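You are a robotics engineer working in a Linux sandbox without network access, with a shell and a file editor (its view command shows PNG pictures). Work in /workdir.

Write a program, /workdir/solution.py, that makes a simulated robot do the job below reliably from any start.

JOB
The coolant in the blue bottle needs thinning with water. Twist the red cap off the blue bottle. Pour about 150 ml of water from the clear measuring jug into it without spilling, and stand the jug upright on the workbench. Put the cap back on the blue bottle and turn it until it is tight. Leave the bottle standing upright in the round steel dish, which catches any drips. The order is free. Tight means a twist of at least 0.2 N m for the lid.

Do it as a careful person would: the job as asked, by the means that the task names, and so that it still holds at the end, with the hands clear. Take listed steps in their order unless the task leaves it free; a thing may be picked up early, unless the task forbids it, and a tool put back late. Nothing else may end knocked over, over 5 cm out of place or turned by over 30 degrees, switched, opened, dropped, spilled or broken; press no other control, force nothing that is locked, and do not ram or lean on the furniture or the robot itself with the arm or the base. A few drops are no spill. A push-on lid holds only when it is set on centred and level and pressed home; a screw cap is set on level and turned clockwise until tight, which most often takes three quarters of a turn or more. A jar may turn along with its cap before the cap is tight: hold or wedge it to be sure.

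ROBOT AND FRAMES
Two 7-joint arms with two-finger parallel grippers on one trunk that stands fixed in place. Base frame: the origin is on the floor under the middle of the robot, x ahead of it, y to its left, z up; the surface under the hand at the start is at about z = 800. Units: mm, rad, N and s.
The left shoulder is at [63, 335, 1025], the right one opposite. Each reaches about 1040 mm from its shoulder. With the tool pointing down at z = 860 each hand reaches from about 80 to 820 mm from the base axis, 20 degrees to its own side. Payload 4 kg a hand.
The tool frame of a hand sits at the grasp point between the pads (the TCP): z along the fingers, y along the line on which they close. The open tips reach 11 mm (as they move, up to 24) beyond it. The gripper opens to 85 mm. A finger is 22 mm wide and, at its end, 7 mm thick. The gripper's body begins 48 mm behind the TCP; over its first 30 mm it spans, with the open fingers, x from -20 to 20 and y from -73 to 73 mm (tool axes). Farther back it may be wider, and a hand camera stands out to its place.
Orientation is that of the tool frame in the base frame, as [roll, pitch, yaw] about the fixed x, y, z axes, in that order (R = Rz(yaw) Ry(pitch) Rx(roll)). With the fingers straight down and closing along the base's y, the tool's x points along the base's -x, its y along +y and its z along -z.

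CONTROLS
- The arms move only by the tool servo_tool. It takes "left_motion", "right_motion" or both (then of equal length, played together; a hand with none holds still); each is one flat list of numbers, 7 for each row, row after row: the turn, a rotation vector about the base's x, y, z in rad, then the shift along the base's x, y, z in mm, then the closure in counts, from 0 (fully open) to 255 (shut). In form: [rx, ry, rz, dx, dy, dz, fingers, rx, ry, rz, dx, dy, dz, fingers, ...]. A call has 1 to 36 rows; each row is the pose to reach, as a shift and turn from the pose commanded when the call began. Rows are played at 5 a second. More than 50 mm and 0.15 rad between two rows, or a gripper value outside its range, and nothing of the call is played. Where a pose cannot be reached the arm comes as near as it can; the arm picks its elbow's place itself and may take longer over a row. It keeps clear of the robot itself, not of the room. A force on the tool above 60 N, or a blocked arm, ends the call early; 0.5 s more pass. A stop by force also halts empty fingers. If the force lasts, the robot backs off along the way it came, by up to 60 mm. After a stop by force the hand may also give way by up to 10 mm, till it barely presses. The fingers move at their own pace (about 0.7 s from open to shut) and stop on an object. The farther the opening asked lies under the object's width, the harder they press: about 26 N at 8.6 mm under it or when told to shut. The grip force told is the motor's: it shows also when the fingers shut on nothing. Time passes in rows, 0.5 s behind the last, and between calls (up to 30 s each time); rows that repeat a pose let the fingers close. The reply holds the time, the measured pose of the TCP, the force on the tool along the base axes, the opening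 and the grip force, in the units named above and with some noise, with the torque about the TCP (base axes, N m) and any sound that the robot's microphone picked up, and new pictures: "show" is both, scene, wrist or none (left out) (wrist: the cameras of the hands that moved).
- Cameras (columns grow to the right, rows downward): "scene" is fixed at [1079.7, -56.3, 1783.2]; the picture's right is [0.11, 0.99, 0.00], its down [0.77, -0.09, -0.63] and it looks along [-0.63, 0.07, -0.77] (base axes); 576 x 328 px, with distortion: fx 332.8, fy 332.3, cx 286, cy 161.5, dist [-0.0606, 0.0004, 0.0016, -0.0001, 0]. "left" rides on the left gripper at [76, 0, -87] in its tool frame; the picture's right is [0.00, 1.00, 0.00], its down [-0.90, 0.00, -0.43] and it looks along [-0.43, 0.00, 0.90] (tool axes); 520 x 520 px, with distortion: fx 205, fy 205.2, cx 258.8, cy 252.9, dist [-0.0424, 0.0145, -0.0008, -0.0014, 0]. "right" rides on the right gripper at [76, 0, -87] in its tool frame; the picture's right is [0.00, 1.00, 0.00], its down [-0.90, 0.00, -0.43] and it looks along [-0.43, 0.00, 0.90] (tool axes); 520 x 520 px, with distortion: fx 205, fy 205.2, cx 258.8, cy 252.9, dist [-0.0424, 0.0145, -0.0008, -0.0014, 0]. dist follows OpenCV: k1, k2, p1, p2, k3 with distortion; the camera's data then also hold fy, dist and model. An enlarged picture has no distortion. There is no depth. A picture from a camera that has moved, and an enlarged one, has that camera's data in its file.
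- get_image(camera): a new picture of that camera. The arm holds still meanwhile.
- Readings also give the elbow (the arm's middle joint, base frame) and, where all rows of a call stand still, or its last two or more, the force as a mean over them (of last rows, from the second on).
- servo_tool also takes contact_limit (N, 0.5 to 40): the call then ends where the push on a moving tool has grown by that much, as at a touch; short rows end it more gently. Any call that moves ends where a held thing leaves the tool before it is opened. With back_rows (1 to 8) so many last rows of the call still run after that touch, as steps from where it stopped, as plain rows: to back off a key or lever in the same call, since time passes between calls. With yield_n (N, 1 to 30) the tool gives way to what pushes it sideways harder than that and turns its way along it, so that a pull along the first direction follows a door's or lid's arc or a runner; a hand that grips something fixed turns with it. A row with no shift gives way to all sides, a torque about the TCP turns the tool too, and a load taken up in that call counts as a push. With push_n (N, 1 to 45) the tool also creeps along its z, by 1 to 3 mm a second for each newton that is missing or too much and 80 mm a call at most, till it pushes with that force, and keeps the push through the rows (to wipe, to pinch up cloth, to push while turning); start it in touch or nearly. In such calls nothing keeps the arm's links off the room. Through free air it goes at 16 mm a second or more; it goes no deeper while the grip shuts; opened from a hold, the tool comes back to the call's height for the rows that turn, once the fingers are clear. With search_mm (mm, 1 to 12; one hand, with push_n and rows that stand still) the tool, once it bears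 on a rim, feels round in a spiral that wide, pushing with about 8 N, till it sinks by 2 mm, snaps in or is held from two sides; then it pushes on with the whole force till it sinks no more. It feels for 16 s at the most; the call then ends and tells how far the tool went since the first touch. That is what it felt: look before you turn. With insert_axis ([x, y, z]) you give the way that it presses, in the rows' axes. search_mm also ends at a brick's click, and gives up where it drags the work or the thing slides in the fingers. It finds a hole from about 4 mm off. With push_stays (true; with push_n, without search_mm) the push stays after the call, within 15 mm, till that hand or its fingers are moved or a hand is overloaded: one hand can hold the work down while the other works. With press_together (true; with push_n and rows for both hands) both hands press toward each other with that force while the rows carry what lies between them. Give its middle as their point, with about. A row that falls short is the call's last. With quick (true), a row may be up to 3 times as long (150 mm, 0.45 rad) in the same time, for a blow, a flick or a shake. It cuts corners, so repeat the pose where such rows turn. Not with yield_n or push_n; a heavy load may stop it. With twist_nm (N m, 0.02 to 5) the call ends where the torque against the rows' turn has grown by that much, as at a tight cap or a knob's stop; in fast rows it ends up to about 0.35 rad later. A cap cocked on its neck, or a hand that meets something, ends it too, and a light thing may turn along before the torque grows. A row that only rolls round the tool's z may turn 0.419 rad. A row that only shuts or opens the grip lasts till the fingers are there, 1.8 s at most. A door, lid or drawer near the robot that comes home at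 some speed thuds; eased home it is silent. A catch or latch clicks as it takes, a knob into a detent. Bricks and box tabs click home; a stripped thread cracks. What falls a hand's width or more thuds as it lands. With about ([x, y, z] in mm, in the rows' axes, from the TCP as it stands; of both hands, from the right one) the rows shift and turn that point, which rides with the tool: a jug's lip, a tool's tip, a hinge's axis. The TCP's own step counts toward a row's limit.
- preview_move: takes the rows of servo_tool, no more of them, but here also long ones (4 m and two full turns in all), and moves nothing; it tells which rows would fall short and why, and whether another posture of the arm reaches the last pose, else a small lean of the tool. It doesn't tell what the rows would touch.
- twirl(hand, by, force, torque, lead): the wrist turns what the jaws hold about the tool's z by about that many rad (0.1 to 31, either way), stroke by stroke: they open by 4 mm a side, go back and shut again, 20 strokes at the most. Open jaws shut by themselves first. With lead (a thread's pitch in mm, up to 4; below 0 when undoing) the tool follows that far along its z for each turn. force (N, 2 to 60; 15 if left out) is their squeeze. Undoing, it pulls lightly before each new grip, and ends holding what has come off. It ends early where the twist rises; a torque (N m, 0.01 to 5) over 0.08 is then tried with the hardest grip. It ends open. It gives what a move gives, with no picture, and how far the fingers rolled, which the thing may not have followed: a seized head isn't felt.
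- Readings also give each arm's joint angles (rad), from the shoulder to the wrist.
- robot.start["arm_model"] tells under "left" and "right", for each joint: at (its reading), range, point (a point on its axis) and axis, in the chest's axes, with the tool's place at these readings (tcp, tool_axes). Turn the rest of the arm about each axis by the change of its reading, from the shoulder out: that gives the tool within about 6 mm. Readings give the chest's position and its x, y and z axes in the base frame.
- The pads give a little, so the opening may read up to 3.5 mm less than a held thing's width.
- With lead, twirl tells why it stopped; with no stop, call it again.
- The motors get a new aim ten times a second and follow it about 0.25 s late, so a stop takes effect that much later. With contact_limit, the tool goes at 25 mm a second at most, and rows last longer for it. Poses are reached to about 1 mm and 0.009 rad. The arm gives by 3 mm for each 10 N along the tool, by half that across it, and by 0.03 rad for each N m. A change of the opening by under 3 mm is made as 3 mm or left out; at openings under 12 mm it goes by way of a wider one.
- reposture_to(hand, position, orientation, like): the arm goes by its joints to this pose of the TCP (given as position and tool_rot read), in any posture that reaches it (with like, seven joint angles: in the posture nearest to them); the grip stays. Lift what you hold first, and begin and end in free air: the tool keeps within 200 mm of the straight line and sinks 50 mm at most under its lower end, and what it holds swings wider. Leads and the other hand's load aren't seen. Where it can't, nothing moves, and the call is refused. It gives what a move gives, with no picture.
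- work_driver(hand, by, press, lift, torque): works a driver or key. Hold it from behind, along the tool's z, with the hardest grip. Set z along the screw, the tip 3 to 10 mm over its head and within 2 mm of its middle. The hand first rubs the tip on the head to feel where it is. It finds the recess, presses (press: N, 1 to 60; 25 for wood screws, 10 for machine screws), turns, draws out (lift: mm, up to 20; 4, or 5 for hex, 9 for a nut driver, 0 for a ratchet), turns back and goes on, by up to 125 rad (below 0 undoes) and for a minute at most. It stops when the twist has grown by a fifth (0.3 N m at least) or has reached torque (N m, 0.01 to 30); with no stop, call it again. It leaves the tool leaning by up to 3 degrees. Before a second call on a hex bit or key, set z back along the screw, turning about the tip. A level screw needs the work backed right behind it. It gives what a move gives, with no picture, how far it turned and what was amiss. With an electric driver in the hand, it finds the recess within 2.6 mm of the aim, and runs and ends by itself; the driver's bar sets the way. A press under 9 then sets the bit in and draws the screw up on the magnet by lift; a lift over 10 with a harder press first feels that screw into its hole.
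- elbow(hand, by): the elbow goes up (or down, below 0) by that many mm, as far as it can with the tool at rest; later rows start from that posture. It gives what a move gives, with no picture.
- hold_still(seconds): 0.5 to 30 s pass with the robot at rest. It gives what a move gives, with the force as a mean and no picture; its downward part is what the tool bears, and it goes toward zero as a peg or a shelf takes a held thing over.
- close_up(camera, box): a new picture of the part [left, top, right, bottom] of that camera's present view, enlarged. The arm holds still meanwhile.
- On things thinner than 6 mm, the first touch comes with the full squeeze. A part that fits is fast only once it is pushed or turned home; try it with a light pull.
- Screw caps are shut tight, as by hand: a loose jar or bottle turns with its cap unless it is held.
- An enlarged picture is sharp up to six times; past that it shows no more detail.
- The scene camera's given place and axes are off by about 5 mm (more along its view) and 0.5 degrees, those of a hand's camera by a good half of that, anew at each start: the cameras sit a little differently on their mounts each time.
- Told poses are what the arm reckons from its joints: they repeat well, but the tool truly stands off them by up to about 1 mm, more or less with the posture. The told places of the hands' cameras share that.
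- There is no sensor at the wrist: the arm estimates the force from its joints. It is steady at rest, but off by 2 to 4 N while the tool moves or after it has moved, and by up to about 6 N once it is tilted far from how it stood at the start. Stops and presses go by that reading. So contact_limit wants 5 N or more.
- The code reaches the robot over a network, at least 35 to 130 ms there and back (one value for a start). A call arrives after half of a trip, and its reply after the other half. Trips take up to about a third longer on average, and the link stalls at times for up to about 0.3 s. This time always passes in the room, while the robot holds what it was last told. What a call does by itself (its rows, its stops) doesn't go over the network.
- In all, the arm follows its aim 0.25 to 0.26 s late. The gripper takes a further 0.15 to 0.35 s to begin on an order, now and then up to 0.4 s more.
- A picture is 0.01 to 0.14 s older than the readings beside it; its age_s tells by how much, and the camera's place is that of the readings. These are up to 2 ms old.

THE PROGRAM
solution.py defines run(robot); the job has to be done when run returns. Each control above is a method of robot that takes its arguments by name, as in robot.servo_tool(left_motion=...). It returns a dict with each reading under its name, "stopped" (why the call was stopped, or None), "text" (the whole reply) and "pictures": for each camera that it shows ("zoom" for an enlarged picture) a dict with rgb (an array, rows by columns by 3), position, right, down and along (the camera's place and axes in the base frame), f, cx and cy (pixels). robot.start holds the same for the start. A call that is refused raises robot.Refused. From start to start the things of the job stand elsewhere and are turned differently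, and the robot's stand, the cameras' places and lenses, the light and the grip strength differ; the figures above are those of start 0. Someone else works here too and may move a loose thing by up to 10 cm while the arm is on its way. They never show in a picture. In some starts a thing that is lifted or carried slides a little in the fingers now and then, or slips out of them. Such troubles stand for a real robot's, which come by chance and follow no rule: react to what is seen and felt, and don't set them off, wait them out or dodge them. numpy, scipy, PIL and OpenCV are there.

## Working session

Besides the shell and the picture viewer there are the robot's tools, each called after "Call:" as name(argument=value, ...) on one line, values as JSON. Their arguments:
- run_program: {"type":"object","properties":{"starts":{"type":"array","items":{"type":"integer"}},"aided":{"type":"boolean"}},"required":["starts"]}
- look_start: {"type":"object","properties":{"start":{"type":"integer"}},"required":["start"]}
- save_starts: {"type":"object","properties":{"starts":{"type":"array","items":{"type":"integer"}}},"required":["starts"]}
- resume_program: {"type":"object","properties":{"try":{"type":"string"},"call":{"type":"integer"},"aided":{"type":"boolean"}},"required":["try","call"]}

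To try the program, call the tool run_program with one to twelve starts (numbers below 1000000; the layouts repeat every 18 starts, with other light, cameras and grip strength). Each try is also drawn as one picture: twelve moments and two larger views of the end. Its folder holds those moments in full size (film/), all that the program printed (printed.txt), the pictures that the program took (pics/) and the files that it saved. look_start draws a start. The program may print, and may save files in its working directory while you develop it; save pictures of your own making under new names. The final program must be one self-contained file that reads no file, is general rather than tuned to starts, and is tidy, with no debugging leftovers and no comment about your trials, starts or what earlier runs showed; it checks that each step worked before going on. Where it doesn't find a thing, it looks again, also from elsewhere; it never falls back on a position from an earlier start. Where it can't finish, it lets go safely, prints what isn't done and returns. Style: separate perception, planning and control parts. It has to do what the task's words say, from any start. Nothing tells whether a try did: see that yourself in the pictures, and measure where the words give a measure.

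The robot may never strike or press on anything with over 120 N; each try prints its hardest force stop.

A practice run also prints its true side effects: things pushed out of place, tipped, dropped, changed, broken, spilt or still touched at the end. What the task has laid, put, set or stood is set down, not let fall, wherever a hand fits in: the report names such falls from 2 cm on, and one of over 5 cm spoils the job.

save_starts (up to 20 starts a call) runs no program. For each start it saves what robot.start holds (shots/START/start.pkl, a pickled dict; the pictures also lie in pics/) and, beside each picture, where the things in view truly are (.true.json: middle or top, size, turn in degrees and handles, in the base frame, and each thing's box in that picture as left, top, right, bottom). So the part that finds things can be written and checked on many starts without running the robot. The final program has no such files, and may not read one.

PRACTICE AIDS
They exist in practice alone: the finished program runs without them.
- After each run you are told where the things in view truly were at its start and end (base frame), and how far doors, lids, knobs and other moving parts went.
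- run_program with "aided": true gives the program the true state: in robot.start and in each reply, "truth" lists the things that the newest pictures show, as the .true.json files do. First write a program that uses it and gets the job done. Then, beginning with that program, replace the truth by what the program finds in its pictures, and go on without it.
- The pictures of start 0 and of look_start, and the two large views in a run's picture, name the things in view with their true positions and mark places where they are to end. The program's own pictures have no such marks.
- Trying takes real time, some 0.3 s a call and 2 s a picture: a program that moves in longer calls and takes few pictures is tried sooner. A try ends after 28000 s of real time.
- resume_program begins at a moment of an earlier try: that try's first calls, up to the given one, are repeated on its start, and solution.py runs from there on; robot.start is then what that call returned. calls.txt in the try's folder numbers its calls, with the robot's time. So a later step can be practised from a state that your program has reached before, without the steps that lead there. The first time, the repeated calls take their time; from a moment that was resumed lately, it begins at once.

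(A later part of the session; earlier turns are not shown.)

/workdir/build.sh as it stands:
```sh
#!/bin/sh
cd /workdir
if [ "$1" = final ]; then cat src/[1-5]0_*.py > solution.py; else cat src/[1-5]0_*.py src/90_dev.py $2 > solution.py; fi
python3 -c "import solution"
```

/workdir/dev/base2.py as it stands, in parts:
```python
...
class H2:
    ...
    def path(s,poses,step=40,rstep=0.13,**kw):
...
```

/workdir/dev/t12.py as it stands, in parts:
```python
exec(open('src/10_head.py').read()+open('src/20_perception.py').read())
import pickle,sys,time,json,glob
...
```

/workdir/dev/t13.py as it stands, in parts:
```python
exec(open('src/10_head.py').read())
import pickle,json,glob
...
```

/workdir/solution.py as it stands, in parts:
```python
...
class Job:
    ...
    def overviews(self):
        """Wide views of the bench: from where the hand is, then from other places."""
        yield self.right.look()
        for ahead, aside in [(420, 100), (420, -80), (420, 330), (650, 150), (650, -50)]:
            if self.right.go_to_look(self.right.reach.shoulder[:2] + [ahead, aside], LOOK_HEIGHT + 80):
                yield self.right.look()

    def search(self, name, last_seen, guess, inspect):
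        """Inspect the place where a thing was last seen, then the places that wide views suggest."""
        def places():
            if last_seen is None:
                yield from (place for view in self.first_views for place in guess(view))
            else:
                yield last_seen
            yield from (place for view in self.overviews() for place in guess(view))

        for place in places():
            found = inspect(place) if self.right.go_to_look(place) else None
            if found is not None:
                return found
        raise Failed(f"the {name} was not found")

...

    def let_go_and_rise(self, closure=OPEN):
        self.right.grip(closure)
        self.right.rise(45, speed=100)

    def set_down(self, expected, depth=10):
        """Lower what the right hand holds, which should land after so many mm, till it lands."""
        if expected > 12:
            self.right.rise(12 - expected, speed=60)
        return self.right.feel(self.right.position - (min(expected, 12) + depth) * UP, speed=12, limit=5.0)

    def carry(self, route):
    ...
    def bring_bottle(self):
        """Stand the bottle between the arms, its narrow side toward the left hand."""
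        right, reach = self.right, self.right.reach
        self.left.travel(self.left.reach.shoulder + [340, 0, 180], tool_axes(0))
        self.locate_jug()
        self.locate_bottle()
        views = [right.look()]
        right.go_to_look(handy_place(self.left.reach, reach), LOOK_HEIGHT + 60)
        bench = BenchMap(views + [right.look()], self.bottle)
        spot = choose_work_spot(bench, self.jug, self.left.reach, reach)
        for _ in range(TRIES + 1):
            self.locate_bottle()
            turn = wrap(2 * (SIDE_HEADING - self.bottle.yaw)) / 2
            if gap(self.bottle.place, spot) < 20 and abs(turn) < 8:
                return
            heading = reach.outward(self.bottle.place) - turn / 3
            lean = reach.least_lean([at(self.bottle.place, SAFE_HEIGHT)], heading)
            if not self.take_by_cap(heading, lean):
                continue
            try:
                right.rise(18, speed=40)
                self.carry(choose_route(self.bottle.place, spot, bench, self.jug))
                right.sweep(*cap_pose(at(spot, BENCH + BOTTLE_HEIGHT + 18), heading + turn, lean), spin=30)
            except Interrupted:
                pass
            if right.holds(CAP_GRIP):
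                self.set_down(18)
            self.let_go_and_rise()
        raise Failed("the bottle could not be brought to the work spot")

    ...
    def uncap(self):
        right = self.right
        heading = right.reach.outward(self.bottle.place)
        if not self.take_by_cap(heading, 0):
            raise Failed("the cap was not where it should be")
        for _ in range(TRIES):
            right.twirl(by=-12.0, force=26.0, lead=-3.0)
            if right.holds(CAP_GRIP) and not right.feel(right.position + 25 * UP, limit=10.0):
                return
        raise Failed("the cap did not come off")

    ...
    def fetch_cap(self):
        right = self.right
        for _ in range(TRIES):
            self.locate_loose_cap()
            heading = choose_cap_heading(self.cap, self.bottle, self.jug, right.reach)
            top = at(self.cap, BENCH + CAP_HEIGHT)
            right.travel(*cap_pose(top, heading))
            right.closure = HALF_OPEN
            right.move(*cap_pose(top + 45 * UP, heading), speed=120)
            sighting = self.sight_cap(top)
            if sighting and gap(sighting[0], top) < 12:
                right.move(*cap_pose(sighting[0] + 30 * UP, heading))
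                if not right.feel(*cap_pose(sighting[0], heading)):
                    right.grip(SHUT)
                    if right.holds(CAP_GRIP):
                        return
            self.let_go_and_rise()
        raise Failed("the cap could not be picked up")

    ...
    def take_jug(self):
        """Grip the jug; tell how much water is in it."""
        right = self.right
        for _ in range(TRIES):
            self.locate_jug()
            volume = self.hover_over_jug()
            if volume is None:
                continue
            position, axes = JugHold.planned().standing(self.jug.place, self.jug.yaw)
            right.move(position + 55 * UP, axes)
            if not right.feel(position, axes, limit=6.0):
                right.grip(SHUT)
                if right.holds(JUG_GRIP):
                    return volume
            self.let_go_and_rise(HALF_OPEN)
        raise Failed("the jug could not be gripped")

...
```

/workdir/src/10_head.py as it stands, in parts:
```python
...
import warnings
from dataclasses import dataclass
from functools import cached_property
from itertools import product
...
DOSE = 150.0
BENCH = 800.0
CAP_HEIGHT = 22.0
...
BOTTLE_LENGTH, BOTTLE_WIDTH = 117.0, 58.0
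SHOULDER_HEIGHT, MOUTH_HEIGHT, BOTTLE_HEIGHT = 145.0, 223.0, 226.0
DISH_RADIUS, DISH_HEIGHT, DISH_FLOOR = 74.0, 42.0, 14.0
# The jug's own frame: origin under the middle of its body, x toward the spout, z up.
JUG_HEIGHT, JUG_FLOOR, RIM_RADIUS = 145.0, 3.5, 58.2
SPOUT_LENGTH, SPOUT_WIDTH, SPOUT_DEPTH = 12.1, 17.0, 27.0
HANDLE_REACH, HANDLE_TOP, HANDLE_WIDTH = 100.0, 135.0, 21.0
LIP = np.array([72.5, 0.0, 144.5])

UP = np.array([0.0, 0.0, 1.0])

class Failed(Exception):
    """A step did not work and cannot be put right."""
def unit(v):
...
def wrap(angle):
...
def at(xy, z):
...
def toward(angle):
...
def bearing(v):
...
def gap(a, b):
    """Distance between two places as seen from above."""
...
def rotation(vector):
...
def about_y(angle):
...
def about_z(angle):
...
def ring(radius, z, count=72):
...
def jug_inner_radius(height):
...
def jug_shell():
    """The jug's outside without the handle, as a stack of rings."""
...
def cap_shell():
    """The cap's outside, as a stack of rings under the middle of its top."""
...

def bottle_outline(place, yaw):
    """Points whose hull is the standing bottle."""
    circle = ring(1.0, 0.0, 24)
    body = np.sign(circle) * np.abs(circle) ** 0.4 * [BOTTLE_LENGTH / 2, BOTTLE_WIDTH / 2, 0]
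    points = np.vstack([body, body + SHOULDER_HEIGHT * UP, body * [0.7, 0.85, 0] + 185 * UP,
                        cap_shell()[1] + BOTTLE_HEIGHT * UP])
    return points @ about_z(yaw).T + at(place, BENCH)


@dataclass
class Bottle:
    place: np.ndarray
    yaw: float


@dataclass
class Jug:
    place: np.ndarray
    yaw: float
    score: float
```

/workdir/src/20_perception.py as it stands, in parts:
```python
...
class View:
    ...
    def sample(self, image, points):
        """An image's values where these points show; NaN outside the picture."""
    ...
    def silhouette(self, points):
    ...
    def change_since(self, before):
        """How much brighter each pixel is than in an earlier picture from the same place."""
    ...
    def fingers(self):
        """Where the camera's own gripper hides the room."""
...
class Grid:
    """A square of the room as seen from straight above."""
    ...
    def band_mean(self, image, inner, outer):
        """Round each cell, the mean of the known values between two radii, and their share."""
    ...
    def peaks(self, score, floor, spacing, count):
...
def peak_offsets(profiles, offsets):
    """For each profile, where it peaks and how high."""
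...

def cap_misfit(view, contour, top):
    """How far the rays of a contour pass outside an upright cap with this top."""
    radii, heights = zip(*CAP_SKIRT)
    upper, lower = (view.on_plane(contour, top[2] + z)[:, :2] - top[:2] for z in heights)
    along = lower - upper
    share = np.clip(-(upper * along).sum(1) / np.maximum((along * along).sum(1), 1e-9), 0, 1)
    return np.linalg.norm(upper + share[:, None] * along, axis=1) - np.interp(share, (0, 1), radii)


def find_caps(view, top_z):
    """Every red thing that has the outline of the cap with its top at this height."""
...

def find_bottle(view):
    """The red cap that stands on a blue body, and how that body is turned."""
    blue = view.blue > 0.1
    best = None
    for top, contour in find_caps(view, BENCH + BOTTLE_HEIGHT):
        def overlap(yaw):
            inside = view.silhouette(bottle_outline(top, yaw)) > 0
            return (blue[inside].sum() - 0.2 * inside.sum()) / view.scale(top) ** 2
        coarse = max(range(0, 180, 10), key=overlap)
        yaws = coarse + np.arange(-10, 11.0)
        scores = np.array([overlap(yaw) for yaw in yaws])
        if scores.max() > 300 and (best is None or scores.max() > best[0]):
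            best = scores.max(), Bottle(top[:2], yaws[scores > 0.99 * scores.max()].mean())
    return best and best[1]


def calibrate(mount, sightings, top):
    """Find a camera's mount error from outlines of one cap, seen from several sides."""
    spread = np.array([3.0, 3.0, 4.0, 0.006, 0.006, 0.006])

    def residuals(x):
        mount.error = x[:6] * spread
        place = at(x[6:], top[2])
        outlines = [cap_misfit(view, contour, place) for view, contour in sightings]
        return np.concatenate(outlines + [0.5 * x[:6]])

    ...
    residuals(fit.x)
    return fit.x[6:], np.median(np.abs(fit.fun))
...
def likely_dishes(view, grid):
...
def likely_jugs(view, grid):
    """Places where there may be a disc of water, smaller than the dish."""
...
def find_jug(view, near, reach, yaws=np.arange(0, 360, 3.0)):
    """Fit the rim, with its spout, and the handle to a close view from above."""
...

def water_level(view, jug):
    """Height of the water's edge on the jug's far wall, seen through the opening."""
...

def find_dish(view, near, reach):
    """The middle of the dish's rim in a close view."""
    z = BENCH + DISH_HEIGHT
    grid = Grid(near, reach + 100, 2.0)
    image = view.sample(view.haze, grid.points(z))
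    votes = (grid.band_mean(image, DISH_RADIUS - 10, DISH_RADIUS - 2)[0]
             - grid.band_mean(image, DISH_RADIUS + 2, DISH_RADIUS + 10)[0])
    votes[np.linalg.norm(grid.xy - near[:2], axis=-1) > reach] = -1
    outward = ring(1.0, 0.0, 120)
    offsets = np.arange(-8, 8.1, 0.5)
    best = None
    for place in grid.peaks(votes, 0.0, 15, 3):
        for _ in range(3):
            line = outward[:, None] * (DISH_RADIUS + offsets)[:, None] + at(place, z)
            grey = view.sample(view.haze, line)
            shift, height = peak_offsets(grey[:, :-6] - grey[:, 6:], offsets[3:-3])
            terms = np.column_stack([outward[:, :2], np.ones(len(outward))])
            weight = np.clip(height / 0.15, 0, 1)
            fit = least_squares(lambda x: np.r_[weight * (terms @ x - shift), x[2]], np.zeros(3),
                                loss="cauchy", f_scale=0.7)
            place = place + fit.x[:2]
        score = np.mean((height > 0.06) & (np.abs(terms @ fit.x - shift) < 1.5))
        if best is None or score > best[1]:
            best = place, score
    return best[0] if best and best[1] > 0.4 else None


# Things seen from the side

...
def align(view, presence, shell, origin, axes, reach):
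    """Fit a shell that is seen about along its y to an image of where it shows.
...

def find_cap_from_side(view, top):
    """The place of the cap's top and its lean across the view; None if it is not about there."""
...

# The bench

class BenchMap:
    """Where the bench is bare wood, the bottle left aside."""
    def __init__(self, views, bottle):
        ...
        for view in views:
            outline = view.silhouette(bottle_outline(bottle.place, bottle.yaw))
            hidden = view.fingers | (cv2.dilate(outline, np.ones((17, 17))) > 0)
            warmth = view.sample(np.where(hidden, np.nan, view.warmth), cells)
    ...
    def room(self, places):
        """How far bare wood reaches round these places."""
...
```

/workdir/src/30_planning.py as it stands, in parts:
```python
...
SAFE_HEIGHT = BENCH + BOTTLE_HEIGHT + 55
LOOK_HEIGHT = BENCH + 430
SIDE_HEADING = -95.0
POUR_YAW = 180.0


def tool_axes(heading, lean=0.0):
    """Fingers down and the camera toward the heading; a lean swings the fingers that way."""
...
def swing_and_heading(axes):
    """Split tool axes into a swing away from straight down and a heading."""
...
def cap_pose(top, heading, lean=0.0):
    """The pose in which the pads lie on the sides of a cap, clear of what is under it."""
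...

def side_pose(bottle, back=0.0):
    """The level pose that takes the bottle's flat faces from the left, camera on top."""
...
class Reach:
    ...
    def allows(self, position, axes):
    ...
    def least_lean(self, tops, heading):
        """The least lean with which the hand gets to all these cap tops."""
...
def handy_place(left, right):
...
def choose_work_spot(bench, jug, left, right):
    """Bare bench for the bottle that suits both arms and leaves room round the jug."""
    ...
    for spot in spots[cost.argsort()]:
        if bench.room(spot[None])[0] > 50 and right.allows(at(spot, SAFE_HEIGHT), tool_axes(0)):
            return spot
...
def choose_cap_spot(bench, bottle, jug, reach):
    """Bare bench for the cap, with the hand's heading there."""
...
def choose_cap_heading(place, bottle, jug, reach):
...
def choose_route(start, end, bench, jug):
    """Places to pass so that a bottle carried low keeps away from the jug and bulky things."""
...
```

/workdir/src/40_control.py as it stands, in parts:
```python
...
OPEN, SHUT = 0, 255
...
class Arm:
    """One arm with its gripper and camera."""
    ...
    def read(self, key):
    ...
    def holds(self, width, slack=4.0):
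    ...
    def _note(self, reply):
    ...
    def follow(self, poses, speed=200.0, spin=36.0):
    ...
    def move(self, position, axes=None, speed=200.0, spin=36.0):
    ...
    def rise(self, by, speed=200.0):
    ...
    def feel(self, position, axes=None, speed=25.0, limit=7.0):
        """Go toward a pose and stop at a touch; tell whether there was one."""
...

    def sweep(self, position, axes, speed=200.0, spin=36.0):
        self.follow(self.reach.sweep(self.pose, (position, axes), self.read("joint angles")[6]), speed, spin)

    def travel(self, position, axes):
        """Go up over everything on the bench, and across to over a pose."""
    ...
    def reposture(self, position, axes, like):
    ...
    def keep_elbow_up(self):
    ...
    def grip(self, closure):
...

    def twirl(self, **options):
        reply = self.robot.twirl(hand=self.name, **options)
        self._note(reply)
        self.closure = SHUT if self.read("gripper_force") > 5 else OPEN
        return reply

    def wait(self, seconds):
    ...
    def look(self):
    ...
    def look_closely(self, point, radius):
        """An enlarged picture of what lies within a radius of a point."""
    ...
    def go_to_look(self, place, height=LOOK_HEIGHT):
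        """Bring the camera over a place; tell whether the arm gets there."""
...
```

View /workdir/v/a.png

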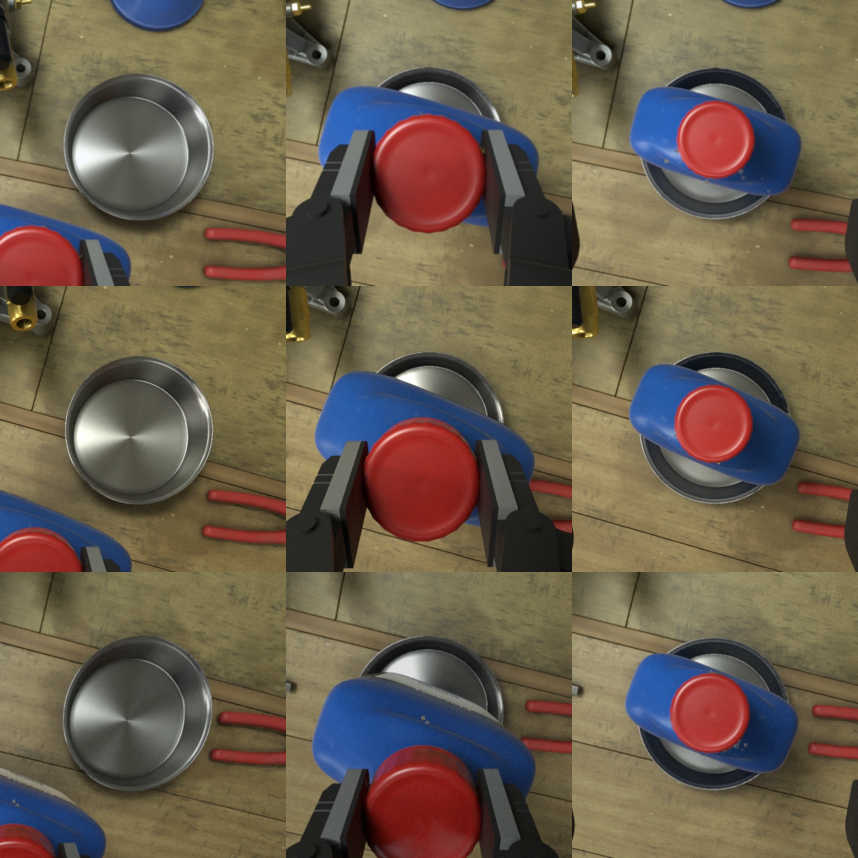

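```bash
cd /workdir && cp -r src src_bak1 && python3 - <<'E'
import re
def sub(path, old, new, count=1):
    s=open(path).read(); assert old in s, (path, old[:60]); open(path,'w').write(s.replace(old,new,count))
def cut(path, start, end, new=''):
    s=open(path).read(); i=s.index(start); j=s.index(end,i) if end else len(s); open(path,'w').write(s[:i]+new+s[j:])

H='src/10_head.py'
sub(H,'JUG_HEIGHT, JUG_FLOOR, RIM_RADIUS = 145.0, 3.5, 58.2','JUG_HEIGHT, JUG_FLOOR, RIM_RADIUS = 145.0, 5.5, 58.2')
sub(H,'LIP = np.array([72.5, 0.0, 144.5])\n','LIP = np.array([72.5, 0.0, 144.5])\nFLOW_HEAD = 6.5  # how high the water stands over the lip when it has all but stopped running\n')
cut(H,'def bottle_outline','@dataclass\nclass Jug','''@dataclass
class Bottle:
    place: np.ndarray
    yaw: float
    foot: float = BENCH

    @property
    def top(self):
        return at(self.place, self.foot + BOTTLE_HEIGHT)

    def hull(self):
        """Points whose hull is the standing bottle."""
        circle = ring(1.0, 0.0, 24)
        body = np.sign(circle) * np.abs(circle) ** 0.4 * [BOTTLE_LENGTH / 2, BOTTLE_WIDTH / 2, 0]
        points = np.vstack([body, body + SHOULDER_HEIGHT * UP, body * [0.7, 0.85, 0] + 185 * UP,
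                            cap_shell()[1] + BOTTLE_HEIGHT * UP])
        return points @ about_z(self.yaw).T + at(self.place, self.foot)


''')

P='src/20_perception.py'
sub(P,'def find_bottle(view):','def find_bottle(view, foot=BENCH):')
sub(P,'find_caps(view, BENCH + BOTTLE_HEIGHT):','find_caps(view, foot + BOTTLE_HEIGHT):')
sub(P,'view.silhouette(bottle_outline(top, yaw))','view.silhouette(Bottle(top, yaw, foot).hull())')
sub(P,'yaws[scores > 0.99 * scores.max()].mean())','yaws[scores > 0.99 * scores.max()].mean(), foot)')
sub(P,'''            outline = view.silhouette(bottle_outline(bottle.place, bottle.yaw))
            hidden = view.fingers | (cv2.dilate(outline, np.ones((17, 17))) > 0)''','''            hidden = view.fingers | (cv2.dilate(view.silhouette(bottle.hull()), np.ones((17, 17))) > 0)''')
cut(P,'def water_level','# Things seen from the side','''def find_dish(view, near, reach):
    """The middle of the dish's rim in a close view."""
    grid = Grid(near, reach + 100, 2.0)
    image = view.sample(view.haze, grid.points(BENCH + DISH_HEIGHT))
    votes = (grid.band_mean(image, DISH_RADIUS - 10, DISH_RADIUS - 2)[0]
             - grid.band_mean(image, DISH_RADIUS + 2, DISH_RADIUS + 10)[0])
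    votes[np.linalg.norm(grid.xy - near[:2], axis=-1) > reach] = -1
    fits = [fit_dish(view, place) for place in [near[:2], *grid.peaks(votes, 0.0, 15, 3)]]
    place, share = max(fits, key=lambda fit: fit[1])
    return place if share > 0.4 else None


def fit_dish(view, place):
    """The middle of a rim that lies about there, and the share of that rim that is seen."""
    outward = ring(1.0, 0.0, 120)
    offsets = np.arange(-8, 8.1, 0.5)
    terms = np.column_stack([outward[:, :2], np.ones(len(outward))])
    image = np.where(view.blue > 0.1, np.nan, view.haze)
    for _ in range(3):
        grey = view.sample(image, outward[:, None] * (DISH_RADIUS + offsets)[:, None] + at(place, BENCH + DISH_HEIGHT))
        shift, height = peak_offsets(grey[:, :-6] - grey[:, 6:], offsets[3:-3])
        weight = np.clip(height / 0.15, 0, 1)
        fit = least_squares(lambda x: np.r_[weight * (terms @ x - shift), x[2]], np.zeros(3), loss="cauchy", f_scale=0.7)
        place = place + fit.x[:2]
    return place, np.mean((height > 0.06) & (np.abs(terms @ fit.x - shift) < 1.5))


''')
cut(P,'def find_cap_from_side','# The bench','''def find_cap_from_side(view, top, seated):
    """How far the cap is off a place, across the view, and the turn by which it leans.

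    None if it is not about there. The far side of a seated cap is hidden by the neck.
    """
    axes = about_z(bearing(top - view.origin) - 90)
    shell = cap_shell()[:, 60:] if seated else cap_shell()
    motion, share = align(view, np.clip(5 * view.red - 0.5, 0, 1), shell, top, axes, (10, 16, 12))
    return (axes @ motion[:3], axes[:, 1] * motion[4]) if share > 0.55 else None


def find_held_jug(view, change, origin, axes, pivot):
    """How the jug has shifted and turned about a point of its own; None if it is not seen."""
    presence = np.tanh(np.abs(change) / 0.05)
    motion, share = align(view, presence, jug_shell() - pivot, origin + axes @ pivot, axes, (8, 22, 6))
    return motion if share > 0.55 else None


def water_level(view, change, origin, axes):
    """Height of the water's edge in the upright jug; None if no clear edge is seen.

    The edge that is taken is the upper one in the picture: on the near wall where it lies over
    the camera, else on the far wall.
    """
    facing = bearing(view.origin - origin)
    outward = np.array([toward(facing + a) for a in np.arange(-50, 51, 2.0)])
    heights = np.arange(8, 90, 0.25)
    radii = np.where(origin[2] + heights > view.origin[2], 1, -1) * jug_inner_radius(heights)
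    wall = view.sample(change, origin + outward[:, None] * radii[:, None] + heights[:, None] * axes[:, 2])
    drop = np.clip(np.nan_to_num(wall[:, :-6] - wall[:, 6:]), -0.06, 0.06).mean(0)
    (level,), (contrast,) = peak_offsets(drop[None], heights[3:-3])
    return level if contrast > 0.02 else None


''')

N='src/30_planning.py'
sub(N,'''POUR_YAW = 180.0
''','''POUR_YAW = 180.0
JUG_CARRY, JUG_SHOW = 90.0, 160.0
BOTTLE_CARRY = 18.0
''')
sub(N,'''        if bench.room(spot[None])[0] > 50 and right.allows(at(spot, SAFE_HEIGHT), tool_axes(0)):''',
'''        shown = JugHold.planned().standing(PourSite(spot).gauge + [10, 10, 0], POUR_YAW, JUG_SHOW + 30)
        if bench.room(spot[None])[0] > 50 and right.allows(at(spot, SAFE_HEIGHT), tool_axes(0)) and right.allows(*shown):''')
cut(N,'@dataclass\nclass JugHold',None,'''@dataclass
class JugHold:
    """The tool's pose in the jug's frame: one finger inside the wall, one behind the handle."""
    position: np.ndarray
    axes: np.ndarray

    @classmethod
    def planned(cls):
        return cls(np.array([-77.0, 0.0, 108.0]), tool_axes(-90))

    @property
    def slide(self):
        return np.linalg.norm(self.position - self.planned().position)

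    def after(self, motion):
        """The hold once the jug has shifted and turned about the grip."""
        back = rotation(-motion[3:])
        return JugHold(self.position - back @ motion[:3], back @ self.axes)

    def jug_pose(self, tool):
        axes = tool[1] @ self.axes.T
        return tool[0] - axes @ self.position, axes

    def standing(self, place, yaw, lift=0.0):
        return at(place, BENCH + lift) + about_z(yaw) @ self.position, about_z(yaw) @ self.axes

    def pouring(self, lip, tilt):
        jug = about_z(POUR_YAW) @ about_y(tilt)
        return lip + jug @ (self.position - LIP), jug @ self.axes


class PourSite:
    """The places round the open bottle at which the jug is looked at and tipped."""

    def __init__(self, place):
        self.mouth = at(place, BENCH + MOUTH_HEIGHT)
        self.behind = -toward(POUR_YAW)
        self.gauge = self.mouth + 105 * self.behind + 225 * toward(POUR_YAW + 90)
        self.waiting_lip = self.mouth + 10 * self.behind + 24 * UP
        self.gauge_frame = self.gauge + 18 * UP + 5 * self.behind, 125
        self.mouth_frame = self.mouth + 55 * self.behind - 25 * UP, 85

    def way_in(self, hold, tilt):
        """From the upright jug at the gauging place to the tilted one, its lip just short of the mouth."""
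        lip = at(self.gauge, BENCH + JUG_SHOW) + about_z(POUR_YAW) @ LIP
        return [hold.pouring(lip + k * (self.waiting_lip - lip), tilt * math.sin(k * math.pi / 2))
                for k in np.linspace(0, 1, 12)]

    def tipping(self, hold, first, last):
        """Poses with the lip over the mouth, from one tilt to another."""
        return [hold.pouring(self.mouth + 3.5 * self.behind + (14 + 0.5 * max(52 - tilt, 0)) * UP, tilt)
                for tilt in np.linspace(first, last, 5)]


def volume_at_level(level):
    heights = np.linspace(JUG_FLOOR, level, 50)
    return np.mean(np.pi * jug_inner_radius(heights) ** 2) * (level - JUG_FLOOR) / 1000


def tilt_that_keeps(volume, head):
    """The tilt at which this much water stands that high over the lip."""
    heights = np.arange(JUG_FLOOR + 0.25, JUG_HEIGHT, 0.5)
    radius = jug_inner_radius(heights)
    tilts = np.radians(np.arange(85.0, 5.0, -0.5))[:, None]
    edge = LIP[0] - ((LIP[2] - heights) * np.cos(tilts) + head) / np.sin(tilts)
    half = np.arccos(np.clip(edge / radius, -1, 1))
    kept = (radius ** 2 * (half - np.sin(half) * np.cos(half))).sum(1) * 0.5 / 1000
    return math.degrees(np.interp(volume, kept, tilts[:, 0]))


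''')

C='src/40_control.py'
sub(C,'''    def sweep(self, position, axes, speed=200.0, spin=36.0):''','''    def lower(self, height, limit=5.0):
        """Lower a load that should land with the tool at this height; tell whether it landed.

        A touch that comes early counts only if a second one follows at once.
        """
        if self.position[2] > height + 30:
            self.move(at(self.position, height + 28), speed=60)
        last = math.inf
        while self.feel(at(self.position, height - 12), speed=15, limit=limit):
            if self.position[2] < height + 4 or self.position[2] > last - 3:
                return True
            last = self.position[2]
        return False

    def sweep(self, position, axes, speed=200.0, spin=36.0):''')
sub(C,'''    def twirl(self, **options):
        reply = self.robot.twirl(hand=self.name, **options)
        self._note(reply)
        self.closure = SHUT if self.read("gripper_force") > 5 else OPEN
        return reply
''','''    def let_go_and_rise(self, closure=OPEN):
        self.grip(closure)
        self.rise(45, speed=100)

    def twirl(self, **options):
        """Turn what lies between the jaws; tell why the turning ended."""
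        stopped = self._note(self.robot.twirl(hand=self.name, **options))
        self.closure = SHUT if self.read("gripper_force") > 5 else OPEN
        return stopped or ""
''')
E
cat > src/50_job.py <<'E'
# ----------------------------------------------------------------------------------------------
# The job, step by step
# ----------------------------------------------------------------------------------------------

SIDE_POSTURE = (-0.6, 1.3, -1.0, 1.6, -0.3, 1.3, 1.9)
CAP_GRIP, JUG_GRIP, SIDE_GRIP = 39.4, 48.8, 57.0
HALF_OPEN = 50
TRIES = 5


class Lookout:
    """Finds the things with one hand's camera and keeps their last known places."""

    def __init__(self, arm, first_views):
        self.arm, self.first_views = arm, first_views
        self.grid = Grid(arm.reach.shoulder[:2] + [500, 150], 450, 4.0)
        self.bottle = self.jug = self.dish = self.cap = None

    def overviews(self):
        """Wide views of the bench: from where the hand is, then from other places."""
        yield self.arm.look()
        for ahead, aside in [(420, 100), (420, -80), (420, 330), (650, 150), (650, -50)]:
            if self.arm.go_to_look(self.arm.reach.shoulder[:2] + [ahead, aside], LOOK_HEIGHT + 80):
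                yield self.arm.look()

    def search(self, name, last_seen, guess, inspect):
        """Inspect the place where a thing was last seen, then the places that wide views suggest."""
        def places():
            if last_seen is None:
                yield from (place for view in self.first_views for place in guess(view))
            else:
                yield last_seen
            yield from (place for view in self.overviews() for place in guess(view))

        for place in places():
            found = inspect(place) if self.arm.go_to_look(place) else None
            if found is not None:
                return found
        raise Failed(f"the {name} was not found standing on the bench")

    def within(self, places, distance):
        return [place for place in places if 230 < gap(place, self.arm.reach.shoulder) < distance]

    def locate_bottle(self):
        foot = self.bottle.foot if self.bottle else BENCH

        def guess(view):
            return [bottle.place for bottle in [find_bottle(view, foot)] if bottle]

        def inspect(place):
            return find_bottle(self.arm.look_closely(at(place, foot + SHOULDER_HEIGHT), 110), foot)

        self.bottle = self.search("bottle", self.bottle and self.bottle.place, guess, inspect)
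        return self.bottle

    def locate_jug(self):
        def guess(view):
            return self.within(likely_jugs(view, self.grid), 700)[:2]

        def inspect(place):
            return find_jug(self.arm.look_closely(at(place, BENCH + JUG_HEIGHT), 135), place, 55)

        self.jug = self.search("jug", self.jug and self.jug.place, guess, inspect)
        return self.jug

    def locate_dish(self):
        def guess(view):
            return self.within(likely_dishes(view, self.grid), 900)

        self.dish = self.search("dish", self.dish, guess, self.sight_dish)
        return self.dish

    def locate_loose_cap(self):
        def guess(view):
            return self.within([top[:2] for top, _ in find_caps(view, BENCH + CAP_HEIGHT)], 700)

        def inspect(place):
            sighting = self.sight_cap(at(place, BENCH + CAP_HEIGHT), 70)
            return sighting and sighting.top[:2]

        self.cap = self.search("cap", self.cap, guess, inspect)
        return self.cap

    def sight_cap(self, top, radius=45):
        """The cap, if it stands about there."""
        view = self.arm.look_closely(top - CAP_HEIGHT / 2 * UP, radius)
        return next((Sighting(found, contour, view) for found, contour in find_caps(view, top[2])), None)

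    def confirm_cap(self, top, slack=12):
        """Where the cap's top is now; None if it has left that place."""
        sighting = self.sight_cap(top)
        return sighting.top if sighting and gap(sighting.top, top) < slack else None

    def confirm_jug(self):
        place = self.jug.place
        jug = find_jug(self.arm.look_closely(at(place, BENCH + 110), 125), place, 25, [self.jug.yaw])
        return jug is not None and gap(jug.place, place) < 7

    def sight_dish(self, place):
        return find_dish(self.arm.look_closely(at(place, BENCH + DISH_HEIGHT), 140), place, 50)

    def confirm_dish(self):
        """Whether what shows of the dish's rim beside the held bottle is still in its place."""
        place, share = fit_dish(self.arm.look_closely(at(self.dish, BENCH + DISH_HEIGHT), 140), self.dish)
        return share > 0.15 and gap(place, self.dish) < 7

    def calibrate_camera(self):
        """Look at the cap from several sides to learn how the camera sits; tell whether that worked."""
        arm, top = self.arm, self.bottle.top
        outward = arm.reach.outward(top)
        sightings = [self.sight_cap(top)]
        arm.go_to_look(top, LOOK_HEIGHT + 130)
        sightings.append(self.sight_cap(top))
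        for roll, aside, height in [(90, 0, 45), (0, 70, 50), (-90, 0, 45)]:
            arm.travel(top + height * UP + aside * toward(outward - 110), tool_axes(outward + roll))
            sightings.append(self.sight_cap(top))
        if all(sightings):
            place, misfit = calibrate(arm.mount, sightings)
            if misfit < 0.5:
                self.bottle.place = place
                return True
        arm.mount.error = np.zeros(6)
        return False


class Pourer:
    """The right hand's work with the jug, watched by the left hand's camera."""

    def __init__(self, left, right, lookout):
        self.left, self.right, self.lookout = left, right, lookout
        self.hold = self.site = self.bare_gauge = self.bare_mouth = None

    def add(self, dose):
        """Pour till the water in the jug has fallen by about the dose; tell by how much."""
        self.site = site = PourSite(self.lookout.bottle.place)
        self.right.go_to_look(site.mouth)
        self.bare_gauge = self.left.look_closely(*site.gauge_frame)
        self.bare_mouth = self.left.look_closely(*site.mouth_frame)
        full, most_slide = None, 8.0
        for _ in range(2 * TRIES):
            try:
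                if self.hold is None:
                    self.take()
                    self.present()
                volume = self.gauge()
                full = full or volume
                if volume and full - volume > 0.87 * dose:
                    return full - volume
                if volume and self.hold.slide < most_slide:
                    self.pour(volume, full - dose, most_slide)
                else:
                    most_slide += 3
                    self.put_back()
            except Interrupted:
                self.put_back()
        raise Failed("the jug would not stay in the grip, or the water would not run")

    def take(self):
        right, hold = self.right, JugHold.planned()
        for _ in range(TRIES):
            jug = self.lookout.locate_jug()
            position, axes = hold.standing(jug.place, jug.yaw)
            right.closure = HALF_OPEN
            right.travel(position, axes)
            right.move(position + 105 * UP, axes, speed=120)
            if not self.lookout.confirm_jug():
                continue
            right.move(position + 55 * UP, axes, speed=120)
            if not right.feel(position, axes, limit=6.0):
                right.grip(SHUT)
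                if right.holds(JUG_GRIP):
                    self.hold = hold
                    return
            right.let_go_and_rise(HALF_OPEN)
        raise Failed("the jug could not be gripped")

    def carry(self, place, yaw, lift=JUG_CARRY, speed=80):
        self.right.move(*self.hold.standing(place, yaw, lift), speed=speed, spin=15)

    def turn(self, yaw):
        """Turn the jug about its own axis at the gauging place."""
        right, hold, place = self.right, self.hold, self.site.gauge
        poses = right.reach.sweep(right.pose, hold.standing(place, yaw, JUG_CARRY), right.read("joint angles")[6])
        offset = swing_and_heading(hold.axes)[1]
        right.follow([hold.standing(place, swing_and_heading(axes)[1] - offset, JUG_CARRY) for _, axes in poses],
                     speed=100, spin=30)

    def present(self):
        """Lift the jug and bring it before the left hand's camera, its spout toward the bottle."""
        jug = self.lookout.jug
        self.carry(jug.place, jug.yaw, speed=30)
        self.carry(self.site.gauge, jug.yaw)
        self.turn(POUR_YAW)

    def put_back(self):
        """Stand the jug, if it is still held, where it was taken from, and free the hand."""
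        right, jug = self.right, self.lookout.jug
        try:
            if self.hold and right.holds(JUG_GRIP):
                origin, axes = self.hold.jug_pose(right.pose)
                if origin[2] > BENCH + JUG_CARRY - 10:
                    self.carry(self.site.gauge, bearing(axes[:, 0]), speed=60)
                    self.turn(jug.yaw)
                    self.carry(jug.place, jug.yaw)
                right.lower(self.hold.standing(jug.place, jug.yaw)[0][2], limit=6.0)
        except Interrupted:
            if right.holds(JUG_GRIP):
                right.lower(BENCH + self.hold.position[2], limit=6.0)
        self.hold = None
        right.let_go_and_rise(HALF_OPEN)

    def measure_hold(self, frame, background):
        """See how the jug lies in the fingers. Gives the view and its change; None if it is not seen."""
        view = self.left.look_closely(*frame)
        change = view.change_since(background)
        motion = find_held_jug(view, change, *self.hold.jug_pose(self.right.pose), self.hold.position)
        if motion is None:
            return None
        self.hold = self.hold.after(motion)
        return view, change

    def gauge(self):
        """Read the water at the camera's eye level; None if there is no clear reading."""
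        lift = JUG_SHOW
        for attempt in range(TRIES):
            self.carry(self.site.gauge, POUR_YAW, lift, speed=50)
            self.right.wait(2.0)
            seen = self.measure_hold(self.site.gauge_frame, self.bare_gauge)
            origin, axes = self.hold.jug_pose(self.right.pose)
            level = seen and water_level(*seen, origin, axes)
            if not level:
                lift = JUG_SHOW + 6 * (attempt + 1) * (-1) ** attempt
                continue
            lift = seen[0].origin[2] + 4 - level - BENCH
            if abs(origin[2] - BENCH - lift) < 4 and axes[2, 2] > math.cos(math.radians(1.0)):
                return volume_at_level(level)
        return None

    def pour(self, volume, keep, most_slide):
        """Tip the jug over the mouth till just so much water stays in it, unless it slides."""
        right, site = self.right, self.site
        ready, onset, end = tilt_that_keeps(volume, -9.0), tilt_that_keeps(volume, 0.0), tilt_that_keeps(keep, FLOW_HEAD)
        right.follow(site.way_in(self.hold, ready), speed=50, spin=12)
        if self.measure_hold(site.mouth_frame, self.bare_mouth) and self.hold.slide < most_slide:
            width = right.read("opening")
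            right.follow(site.tipping(self.hold, ready + 1, onset), speed=15, spin=3)
            if right.holds(width, slack=0.6):
                right.follow(site.tipping(self.hold, onset, end), speed=15, spin=1.8)
            for _ in range(4):
                if right.holds(width, slack=0.6):
                    right.wait(2.0)
            tilt = math.degrees(math.acos(self.hold.jug_pose(right.pose)[1][2, 2]))
            right.follow(site.tipping(self.hold, tilt, tilt - 10), speed=40, spin=10)
            right.wait(1.0)
        right.follow(site.way_in(self.hold, ready)[::-1], speed=60, spin=12)


class Job:
    """The steps of the job. The left hand steadies the bottle, the right hand does the rest."""

    def __init__(self, robot):
        readings = dict(robot.start)
        self.left, self.right = Arm(robot, readings, "left"), Arm(robot, readings, "right")
        self.lookout = Lookout(self.right, [self.right.first_view, self.left.first_view])
        self.pourer = Pourer(self.left, self.right, self.lookout)
        self.bench = None

    @property
    def bottle(self):
        return self.lookout.bottle

    # Moving the bottle by its cap

    def take_cap(self, top, heading, lean=0.0):
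        """Close the right hand on a cap. Gives the top at which it was taken, or None."""
        right = self.right
        right.travel(*cap_pose(top + 45 * UP, heading, lean))
        right.move(*cap_pose(top + 45 * UP, heading, lean), speed=120)
        top = self.lookout.confirm_cap(top)
        if top is None:
            return None
        right.move(*cap_pose(top + 33 * UP, heading, lean))
        if not right.feel(*cap_pose(top, heading, lean)):
            right.grip(SHUT)
            if right.holds(CAP_GRIP):
                return top
        right.let_go_and_rise(HALF_OPEN)
        return None

    def take_bottle(self, heading, lean=0.0):
        top = self.take_cap(self.bottle.top, heading, lean)
        if top is not None:
            self.bottle.place = top[:2]
        return top is not None

    def carry_bottle(self, route, lift, heading, lean):
        """Bring the held bottle to a height over the bench, then along a route."""
        right, z = self.right, BENCH + BOTTLE_HEIGHT + lift
        right.move(at(right.position, cap_pose(z * UP, heading, lean)[0][2]), speed=30)
        for place in route:
            right.move(*cap_pose(at(place, z), heading, lean), speed=80)
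            self.bottle.place = place

    def set_down(self, top, lean=0.0, closure=OPEN):
        """Lower what is held by the cap till the cap's top is at about this height, and let go."""
        if self.right.holds(CAP_GRIP):
            self.right.lower(cap_pose(top * UP, 0, lean)[0][2])
        self.right.let_go_and_rise(closure)

    # Steadying the bottle

    def bring_bottle(self):
        """Stand the bottle between the arms, its narrow side toward the left hand."""
        right, reach, lookout = self.right, self.right.reach, self.lookout
        lookout.locate_jug()
        lookout.locate_bottle()
        views = [right.look()]
        right.go_to_look(handy_place(self.left.reach, reach), LOOK_HEIGHT + 60)
        bench = BenchMap(views + [right.look()], self.bottle)
        spot = choose_work_spot(bench, lookout.jug, self.left.reach, reach)
        for _ in range(2 * TRIES):
            bottle = lookout.locate_bottle()
            turn = wrap(2 * (SIDE_HEADING - bottle.yaw)) / 2
            if gap(bottle.place, spot) < 15 and abs(turn) < 5:
                self.bench = BenchMap([right.look()], bottle)
                return
            heading = reach.outward(bottle.place) - turn / 3
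            lean = reach.least_lean([at(bottle.place, SAFE_HEIGHT), at(spot, SAFE_HEIGHT)], heading)
            if self.take_bottle(heading, lean):
                with suppress(Interrupted):
                    self.carry_bottle(choose_route(bottle.place, spot, bench, lookout.jug), BOTTLE_CARRY, heading, lean)
                    right.sweep(*cap_pose(bottle.top + BOTTLE_CARRY * UP, heading + turn, lean), spin=30)
                self.set_down(bottle.top[2], lean)
        raise Failed("the bottle could not be brought to the work spot")

    def grasp_side(self):
        """Close the left hand on the bottle's flat faces; tell whether it holds them."""
        left, bottle = self.left, self.bottle
        position, axes = side_pose(bottle, 130)
        left.reposture(position + 170 * UP, axes, SIDE_POSTURE)
        for back in (130, 60):
            if self.lookout.confirm_cap(bottle.top, 6) is None:
                return False
            left.move(*side_pose(bottle, back), speed=120)
            left.keep_elbow_up()
        if self.lookout.confirm_cap(bottle.top, 6) is None or left.feel(*side_pose(bottle)):
            return False
        left.grip(SHUT)
        top = self.lookout.confirm_cap(bottle.top, 8)
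        if top is None or not left.holds(SIDE_GRIP):
            return False
        bottle.place = top[:2]
        return all(self.align_left_camera() for _ in range(2))

    def align_left_camera(self):
        """Make the left camera see the cap where the right one does."""
        view = self.left.look_closely(self.bottle.top + 5 * UP, 40)
        seen = find_cap_from_side(view, self.bottle.top, seated=True)
        if seen:
            self.left.mount.error[:3] -= seen[0] @ view.given_axes
        return seen is not None

    def withdraw_left(self):
        left = self.left
        left.grip(OPEN)
        if left.position[2] < SAFE_HEIGHT - 50:
            left.move(left.position - 110 * left.axes[:, 2], speed=80)
            left.move(left.position - 50 * left.axes[:, 2] + 170 * UP)

    def steady_bottle(self):
        self.left.travel(self.left.reach.shoulder + [340, 0, 180], tool_axes(0))
        for _ in range(TRIES):
            self.bring_bottle()
            if self.lookout.calibrate_camera() and self.grasp_side():
                return
            self.withdraw_left()
        raise Failed("the left hand did not get hold of the bottle")

    # The cap

    def cap_on_neck(self):
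        """How far the cap on the bottle is off its tight seat, and its lean; None without a cap."""
        top = self.bottle.top
        return find_cap_from_side(self.left.look_closely(top + 5 * UP, 40), top, seated=True)

    def uncap(self):
        right = self.right
        for _ in range(TRIES):
            if self.take_cap(self.bottle.top, right.reach.outward(self.bottle.place)) is not None:
                right.twirl(by=-12.0, force=26.0, lead=-3.0)
                if right.holds(CAP_GRIP) and not right.feel(right.position + 25 * UP, limit=10.0):
                    self.park_cap()
                else:
                    right.let_go_and_rise()
            if self.cap_on_neck() is None:
                return
        raise Failed("the cap did not come off")

    def park_cap(self):
        right, lookout = self.right, self.lookout
        lookout.cap, heading = choose_cap_spot(self.bench, self.bottle, lookout.jug, right.reach)
        with suppress(Interrupted):
            right.travel(*cap_pose(at(lookout.cap, BENCH + CAP_HEIGHT), heading))
        self.set_down(BENCH + CAP_HEIGHT, closure=HALF_OPEN)

    def fetch_cap(self):
        right, lookout = self.right, self.lookout
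        right.closure = HALF_OPEN
        for _ in range(TRIES):
            place = lookout.locate_loose_cap()
            heading = choose_cap_heading(place, self.bottle, lookout.jug, right.reach)
            if self.take_cap(at(place, BENCH + CAP_HEIGHT), heading) is not None:
                with suppress(Interrupted):
                    right.rise(40, speed=30)
                if right.holds(CAP_GRIP):
                    return
                right.let_go_and_rise(HALF_OPEN)
        raise Failed("the cap could not be picked up")

    def seat_cap(self, heading):
        """Set the held cap on the neck, centred and level; tell whether it rests there."""
        right, top = self.right, self.bottle.top
        hover = top + 30 * UP
        right.travel(*cap_pose(hover, heading))
        right.move(*cap_pose(hover, heading), speed=60)
        seen = find_cap_from_side(self.left.look_closely(top + 8 * UP, 42), hover, seated=False)
        if seen is None:
            return False
        position, axes = cap_seating_pose(right.pose, hover + seen[0], seen[1], top)
        right.move(position + 22 * UP, axes, speed=30)
        if not right.feel(position - 4 * UP, axes, speed=12, limit=6.0) or right.position[2] > position[2] + 7:
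            return False
        right.grip(HALF_OPEN)
        right.move(*cap_pose(top + 2 * UP, heading), speed=30)
        return True

    def tighten_cap(self):
        """Screw the cap down; tell whether it came tight and sits as low and level as at first."""
        right = self.right
        tight = any("torque" in right.twirl(by=14.0, force=20.0, lead=3.0, torque=0.5) for _ in range(2))
        right.let_go_and_rise()
        seen = self.cap_on_neck()
        return tight and seen is not None and seen[0][2] < 1.5 and np.linalg.norm(seen[1]) < math.radians(3)

    def recap(self):
        for _ in range(TRIES):
            self.fetch_cap()
            with suppress(Interrupted):
                if self.seat_cap(SIDE_HEADING + 90) and self.tighten_cap():
                    return
            if self.right.holds(CAP_GRIP):
                self.park_cap()
            else:
                self.right.let_go_and_rise()
                self.uncap()
        raise Failed("the cap did not come tight")

    # The water

    def pour_water(self):
        print(f"Poured about {self.pourer.add(DOSE):.0f} ml.")

    def stand_jug(self):
        self.pourer.put_back()
        self.lookout.locate_jug()

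    # The dish

    def in_dish(self):
        """Look from above whether the bottle stands upright in the middle of the dish."""
        dish = self.lookout.locate_dish()
        return self.lookout.confirm_cap(at(dish, BENCH + DISH_FLOOR + BOTTLE_HEIGHT), 9) is not None

    def carry_to_dish(self, bench, heading, lean):
        """Carry the held bottle to just over the dish, or back to where it stood if the dish has gone."""
        lookout, start = self.lookout, self.bottle.place
        high = DISH_HEIGHT + BOTTLE_CARRY
        route = choose_approach(start, lookout.dish, bench, lookout.jug)
        self.carry_bottle(route, BOTTLE_CARRY if route else high, heading, lean)
        dish = lookout.sight_dish(lookout.dish) if route else lookout.dish
        if dish is not None:
            lookout.dish = dish
            self.carry_bottle([dish], high, heading, lean)
            if lookout.confirm_dish() or not route:
                self.bottle.foot = BENCH + DISH_FLOOR
                return
        self.carry_bottle(route[::-1] + [start], high, heading, lean)

    def stand_in_dish(self):
        reach, lookout = self.right.reach, self.lookout
        self.withdraw_left()
        for _ in range(2 * TRIES):
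            dish = lookout.locate_dish()
            bench = BenchMap([self.right.look()], self.bottle)
            bottle = lookout.locate_bottle()
            heading = reach.outward(dish)
            lean = reach.least_lean([at(place, SAFE_HEIGHT + 20) for place in (dish, bottle.place)], heading)
            if self.take_bottle(heading, lean):
                with suppress(Interrupted):
                    self.carry_to_dish(bench, heading, lean)
                self.set_down(bottle.top[2], lean)
                if self.in_dish():
                    return
        raise Failed("the bottle does not stand in the middle of the dish")

    # The whole

    def steps(self):
        return [("steady the bottle", self.steady_bottle),
                ("take the cap off", self.uncap),
                ("pour the water in", self.pour_water),
                ("stand the jug on the bench", self.stand_jug),
                ("screw the cap on tight", self.recap),
                ("stand the bottle in the dish", self.stand_in_dish)]

    def free_right_hand(self):
        right = self.right
        if self.pourer.hold:
            self.pourer.put_back()
        elif right.closure == SHUT:
            while right.holds(CAP_GRIP) and right.position[2] > BENCH + CAP_HEIGHT:
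                if right.lower(max(right.position[2] - 25, BENCH + CAP_HEIGHT)):
                    break
            right.let_go_and_rise(HALF_OPEN)


def run(robot):
    job = Job(robot)
    steps = job.steps()
    for index, (_, step) in enumerate(steps):
        try:
            step()
        except (Failed, robot.Refused) as trouble:
            for let_go in (job.free_right_hand, job.withdraw_left):
                with suppress(Failed, robot.Refused):
                    let_go()
            print(f"Stopped, as {trouble}. Not done: {'; '.join(name for name, _ in steps[index:])}.")
            return
    print("The job is done.")
E
python3 - <<'E'
def sub(path, old, new, count=1):
    s=open(path).read(); assert old in s, (path, old[:60]); open(path,'w').write(s.replace(old,new,count))
H='/workdir/src/10_head.py'; P='/workdir/src/20_perception.py'; N='/workdir/src/30_planning.py'
sub(H,'from dataclasses import dataclass\n','from contextlib import suppress\nfrom dataclasses import dataclass\n')
sub(P,'''def cap_misfit(view''','''@dataclass
class Sighting:
    top: np.ndarray
    contour: np.ndarray
    view: View


def cap_misfit(view''')
sub(P,'def calibrate(mount, sightings, top):','def calibrate(mount, sightings):')
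sub(P,'''    spread = np.array([3.0, 3.0, 4.0, 0.006, 0.006, 0.006])
''','''    spread = np.array([3.0, 3.0, 4.0, 0.006, 0.006, 0.006])
    top = sightings[0].top
''')
sub(P,'[cap_misfit(view, contour, place) for view, contour in sightings]','[cap_misfit(sighting.view, sighting.contour, place) for sighting in sightings]')
sub(N,'''def side_pose(''','''def cap_seating_pose(tool, held_top, lean, top):
    """The pose that brings a held cap level and to its place, as far as the fingers let it be off."""
    closing, level = tool[1][:, 1], rotation(-lean)
    offset = tool[0] - held_top
    return top + level @ (offset - (offset @ closing) * closing), level @ tool[1]


def side_pose(''')
sub(N,'''@dataclass
class JugHold''','''def choose_approach(start, dish, bench, jug):
    """The same, up to a place short of the dish from which it is in full view."""
    if gap(start, dish) < 150:
        return []
    via, _ = choose_route(start, dish, bench, jug)
    if gap(via, dish) < 160:
        return [dish + 150 * unit(via - dish)]
    return [via, dish + 150 * unit(via - dish)]


@dataclass
class JugHold''')
E
./build.sh final && python3 - <<'E'
import sys; sys.path.insert(0,'/workdir')
from solution import *
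for v in (226,194,176,140): print(v, tilt_that_keeps(v,6.5), tilt_that_keeps(v,0))
for v in (284,330,368): print(v,[round(tilt_that_keeps(v,h),1) for h in (-9,0,6.5)], tilt_that_keeps(v-150,6.5))
E
```

```text
226 63.09216939216363 59.47156000667808
194 64.78518020432972 61.160362940962415
176 65.7854774952801 62.16041104357496
140 67.91472969573947 64.29750264833983
284 [51.9, 56.6, 60.2] 68.29010412089626
330 [49.8, 54.6, 58.1] 65.55917197943391
368 [48.2, 52.9, 56.5] 63.50537776647099
```

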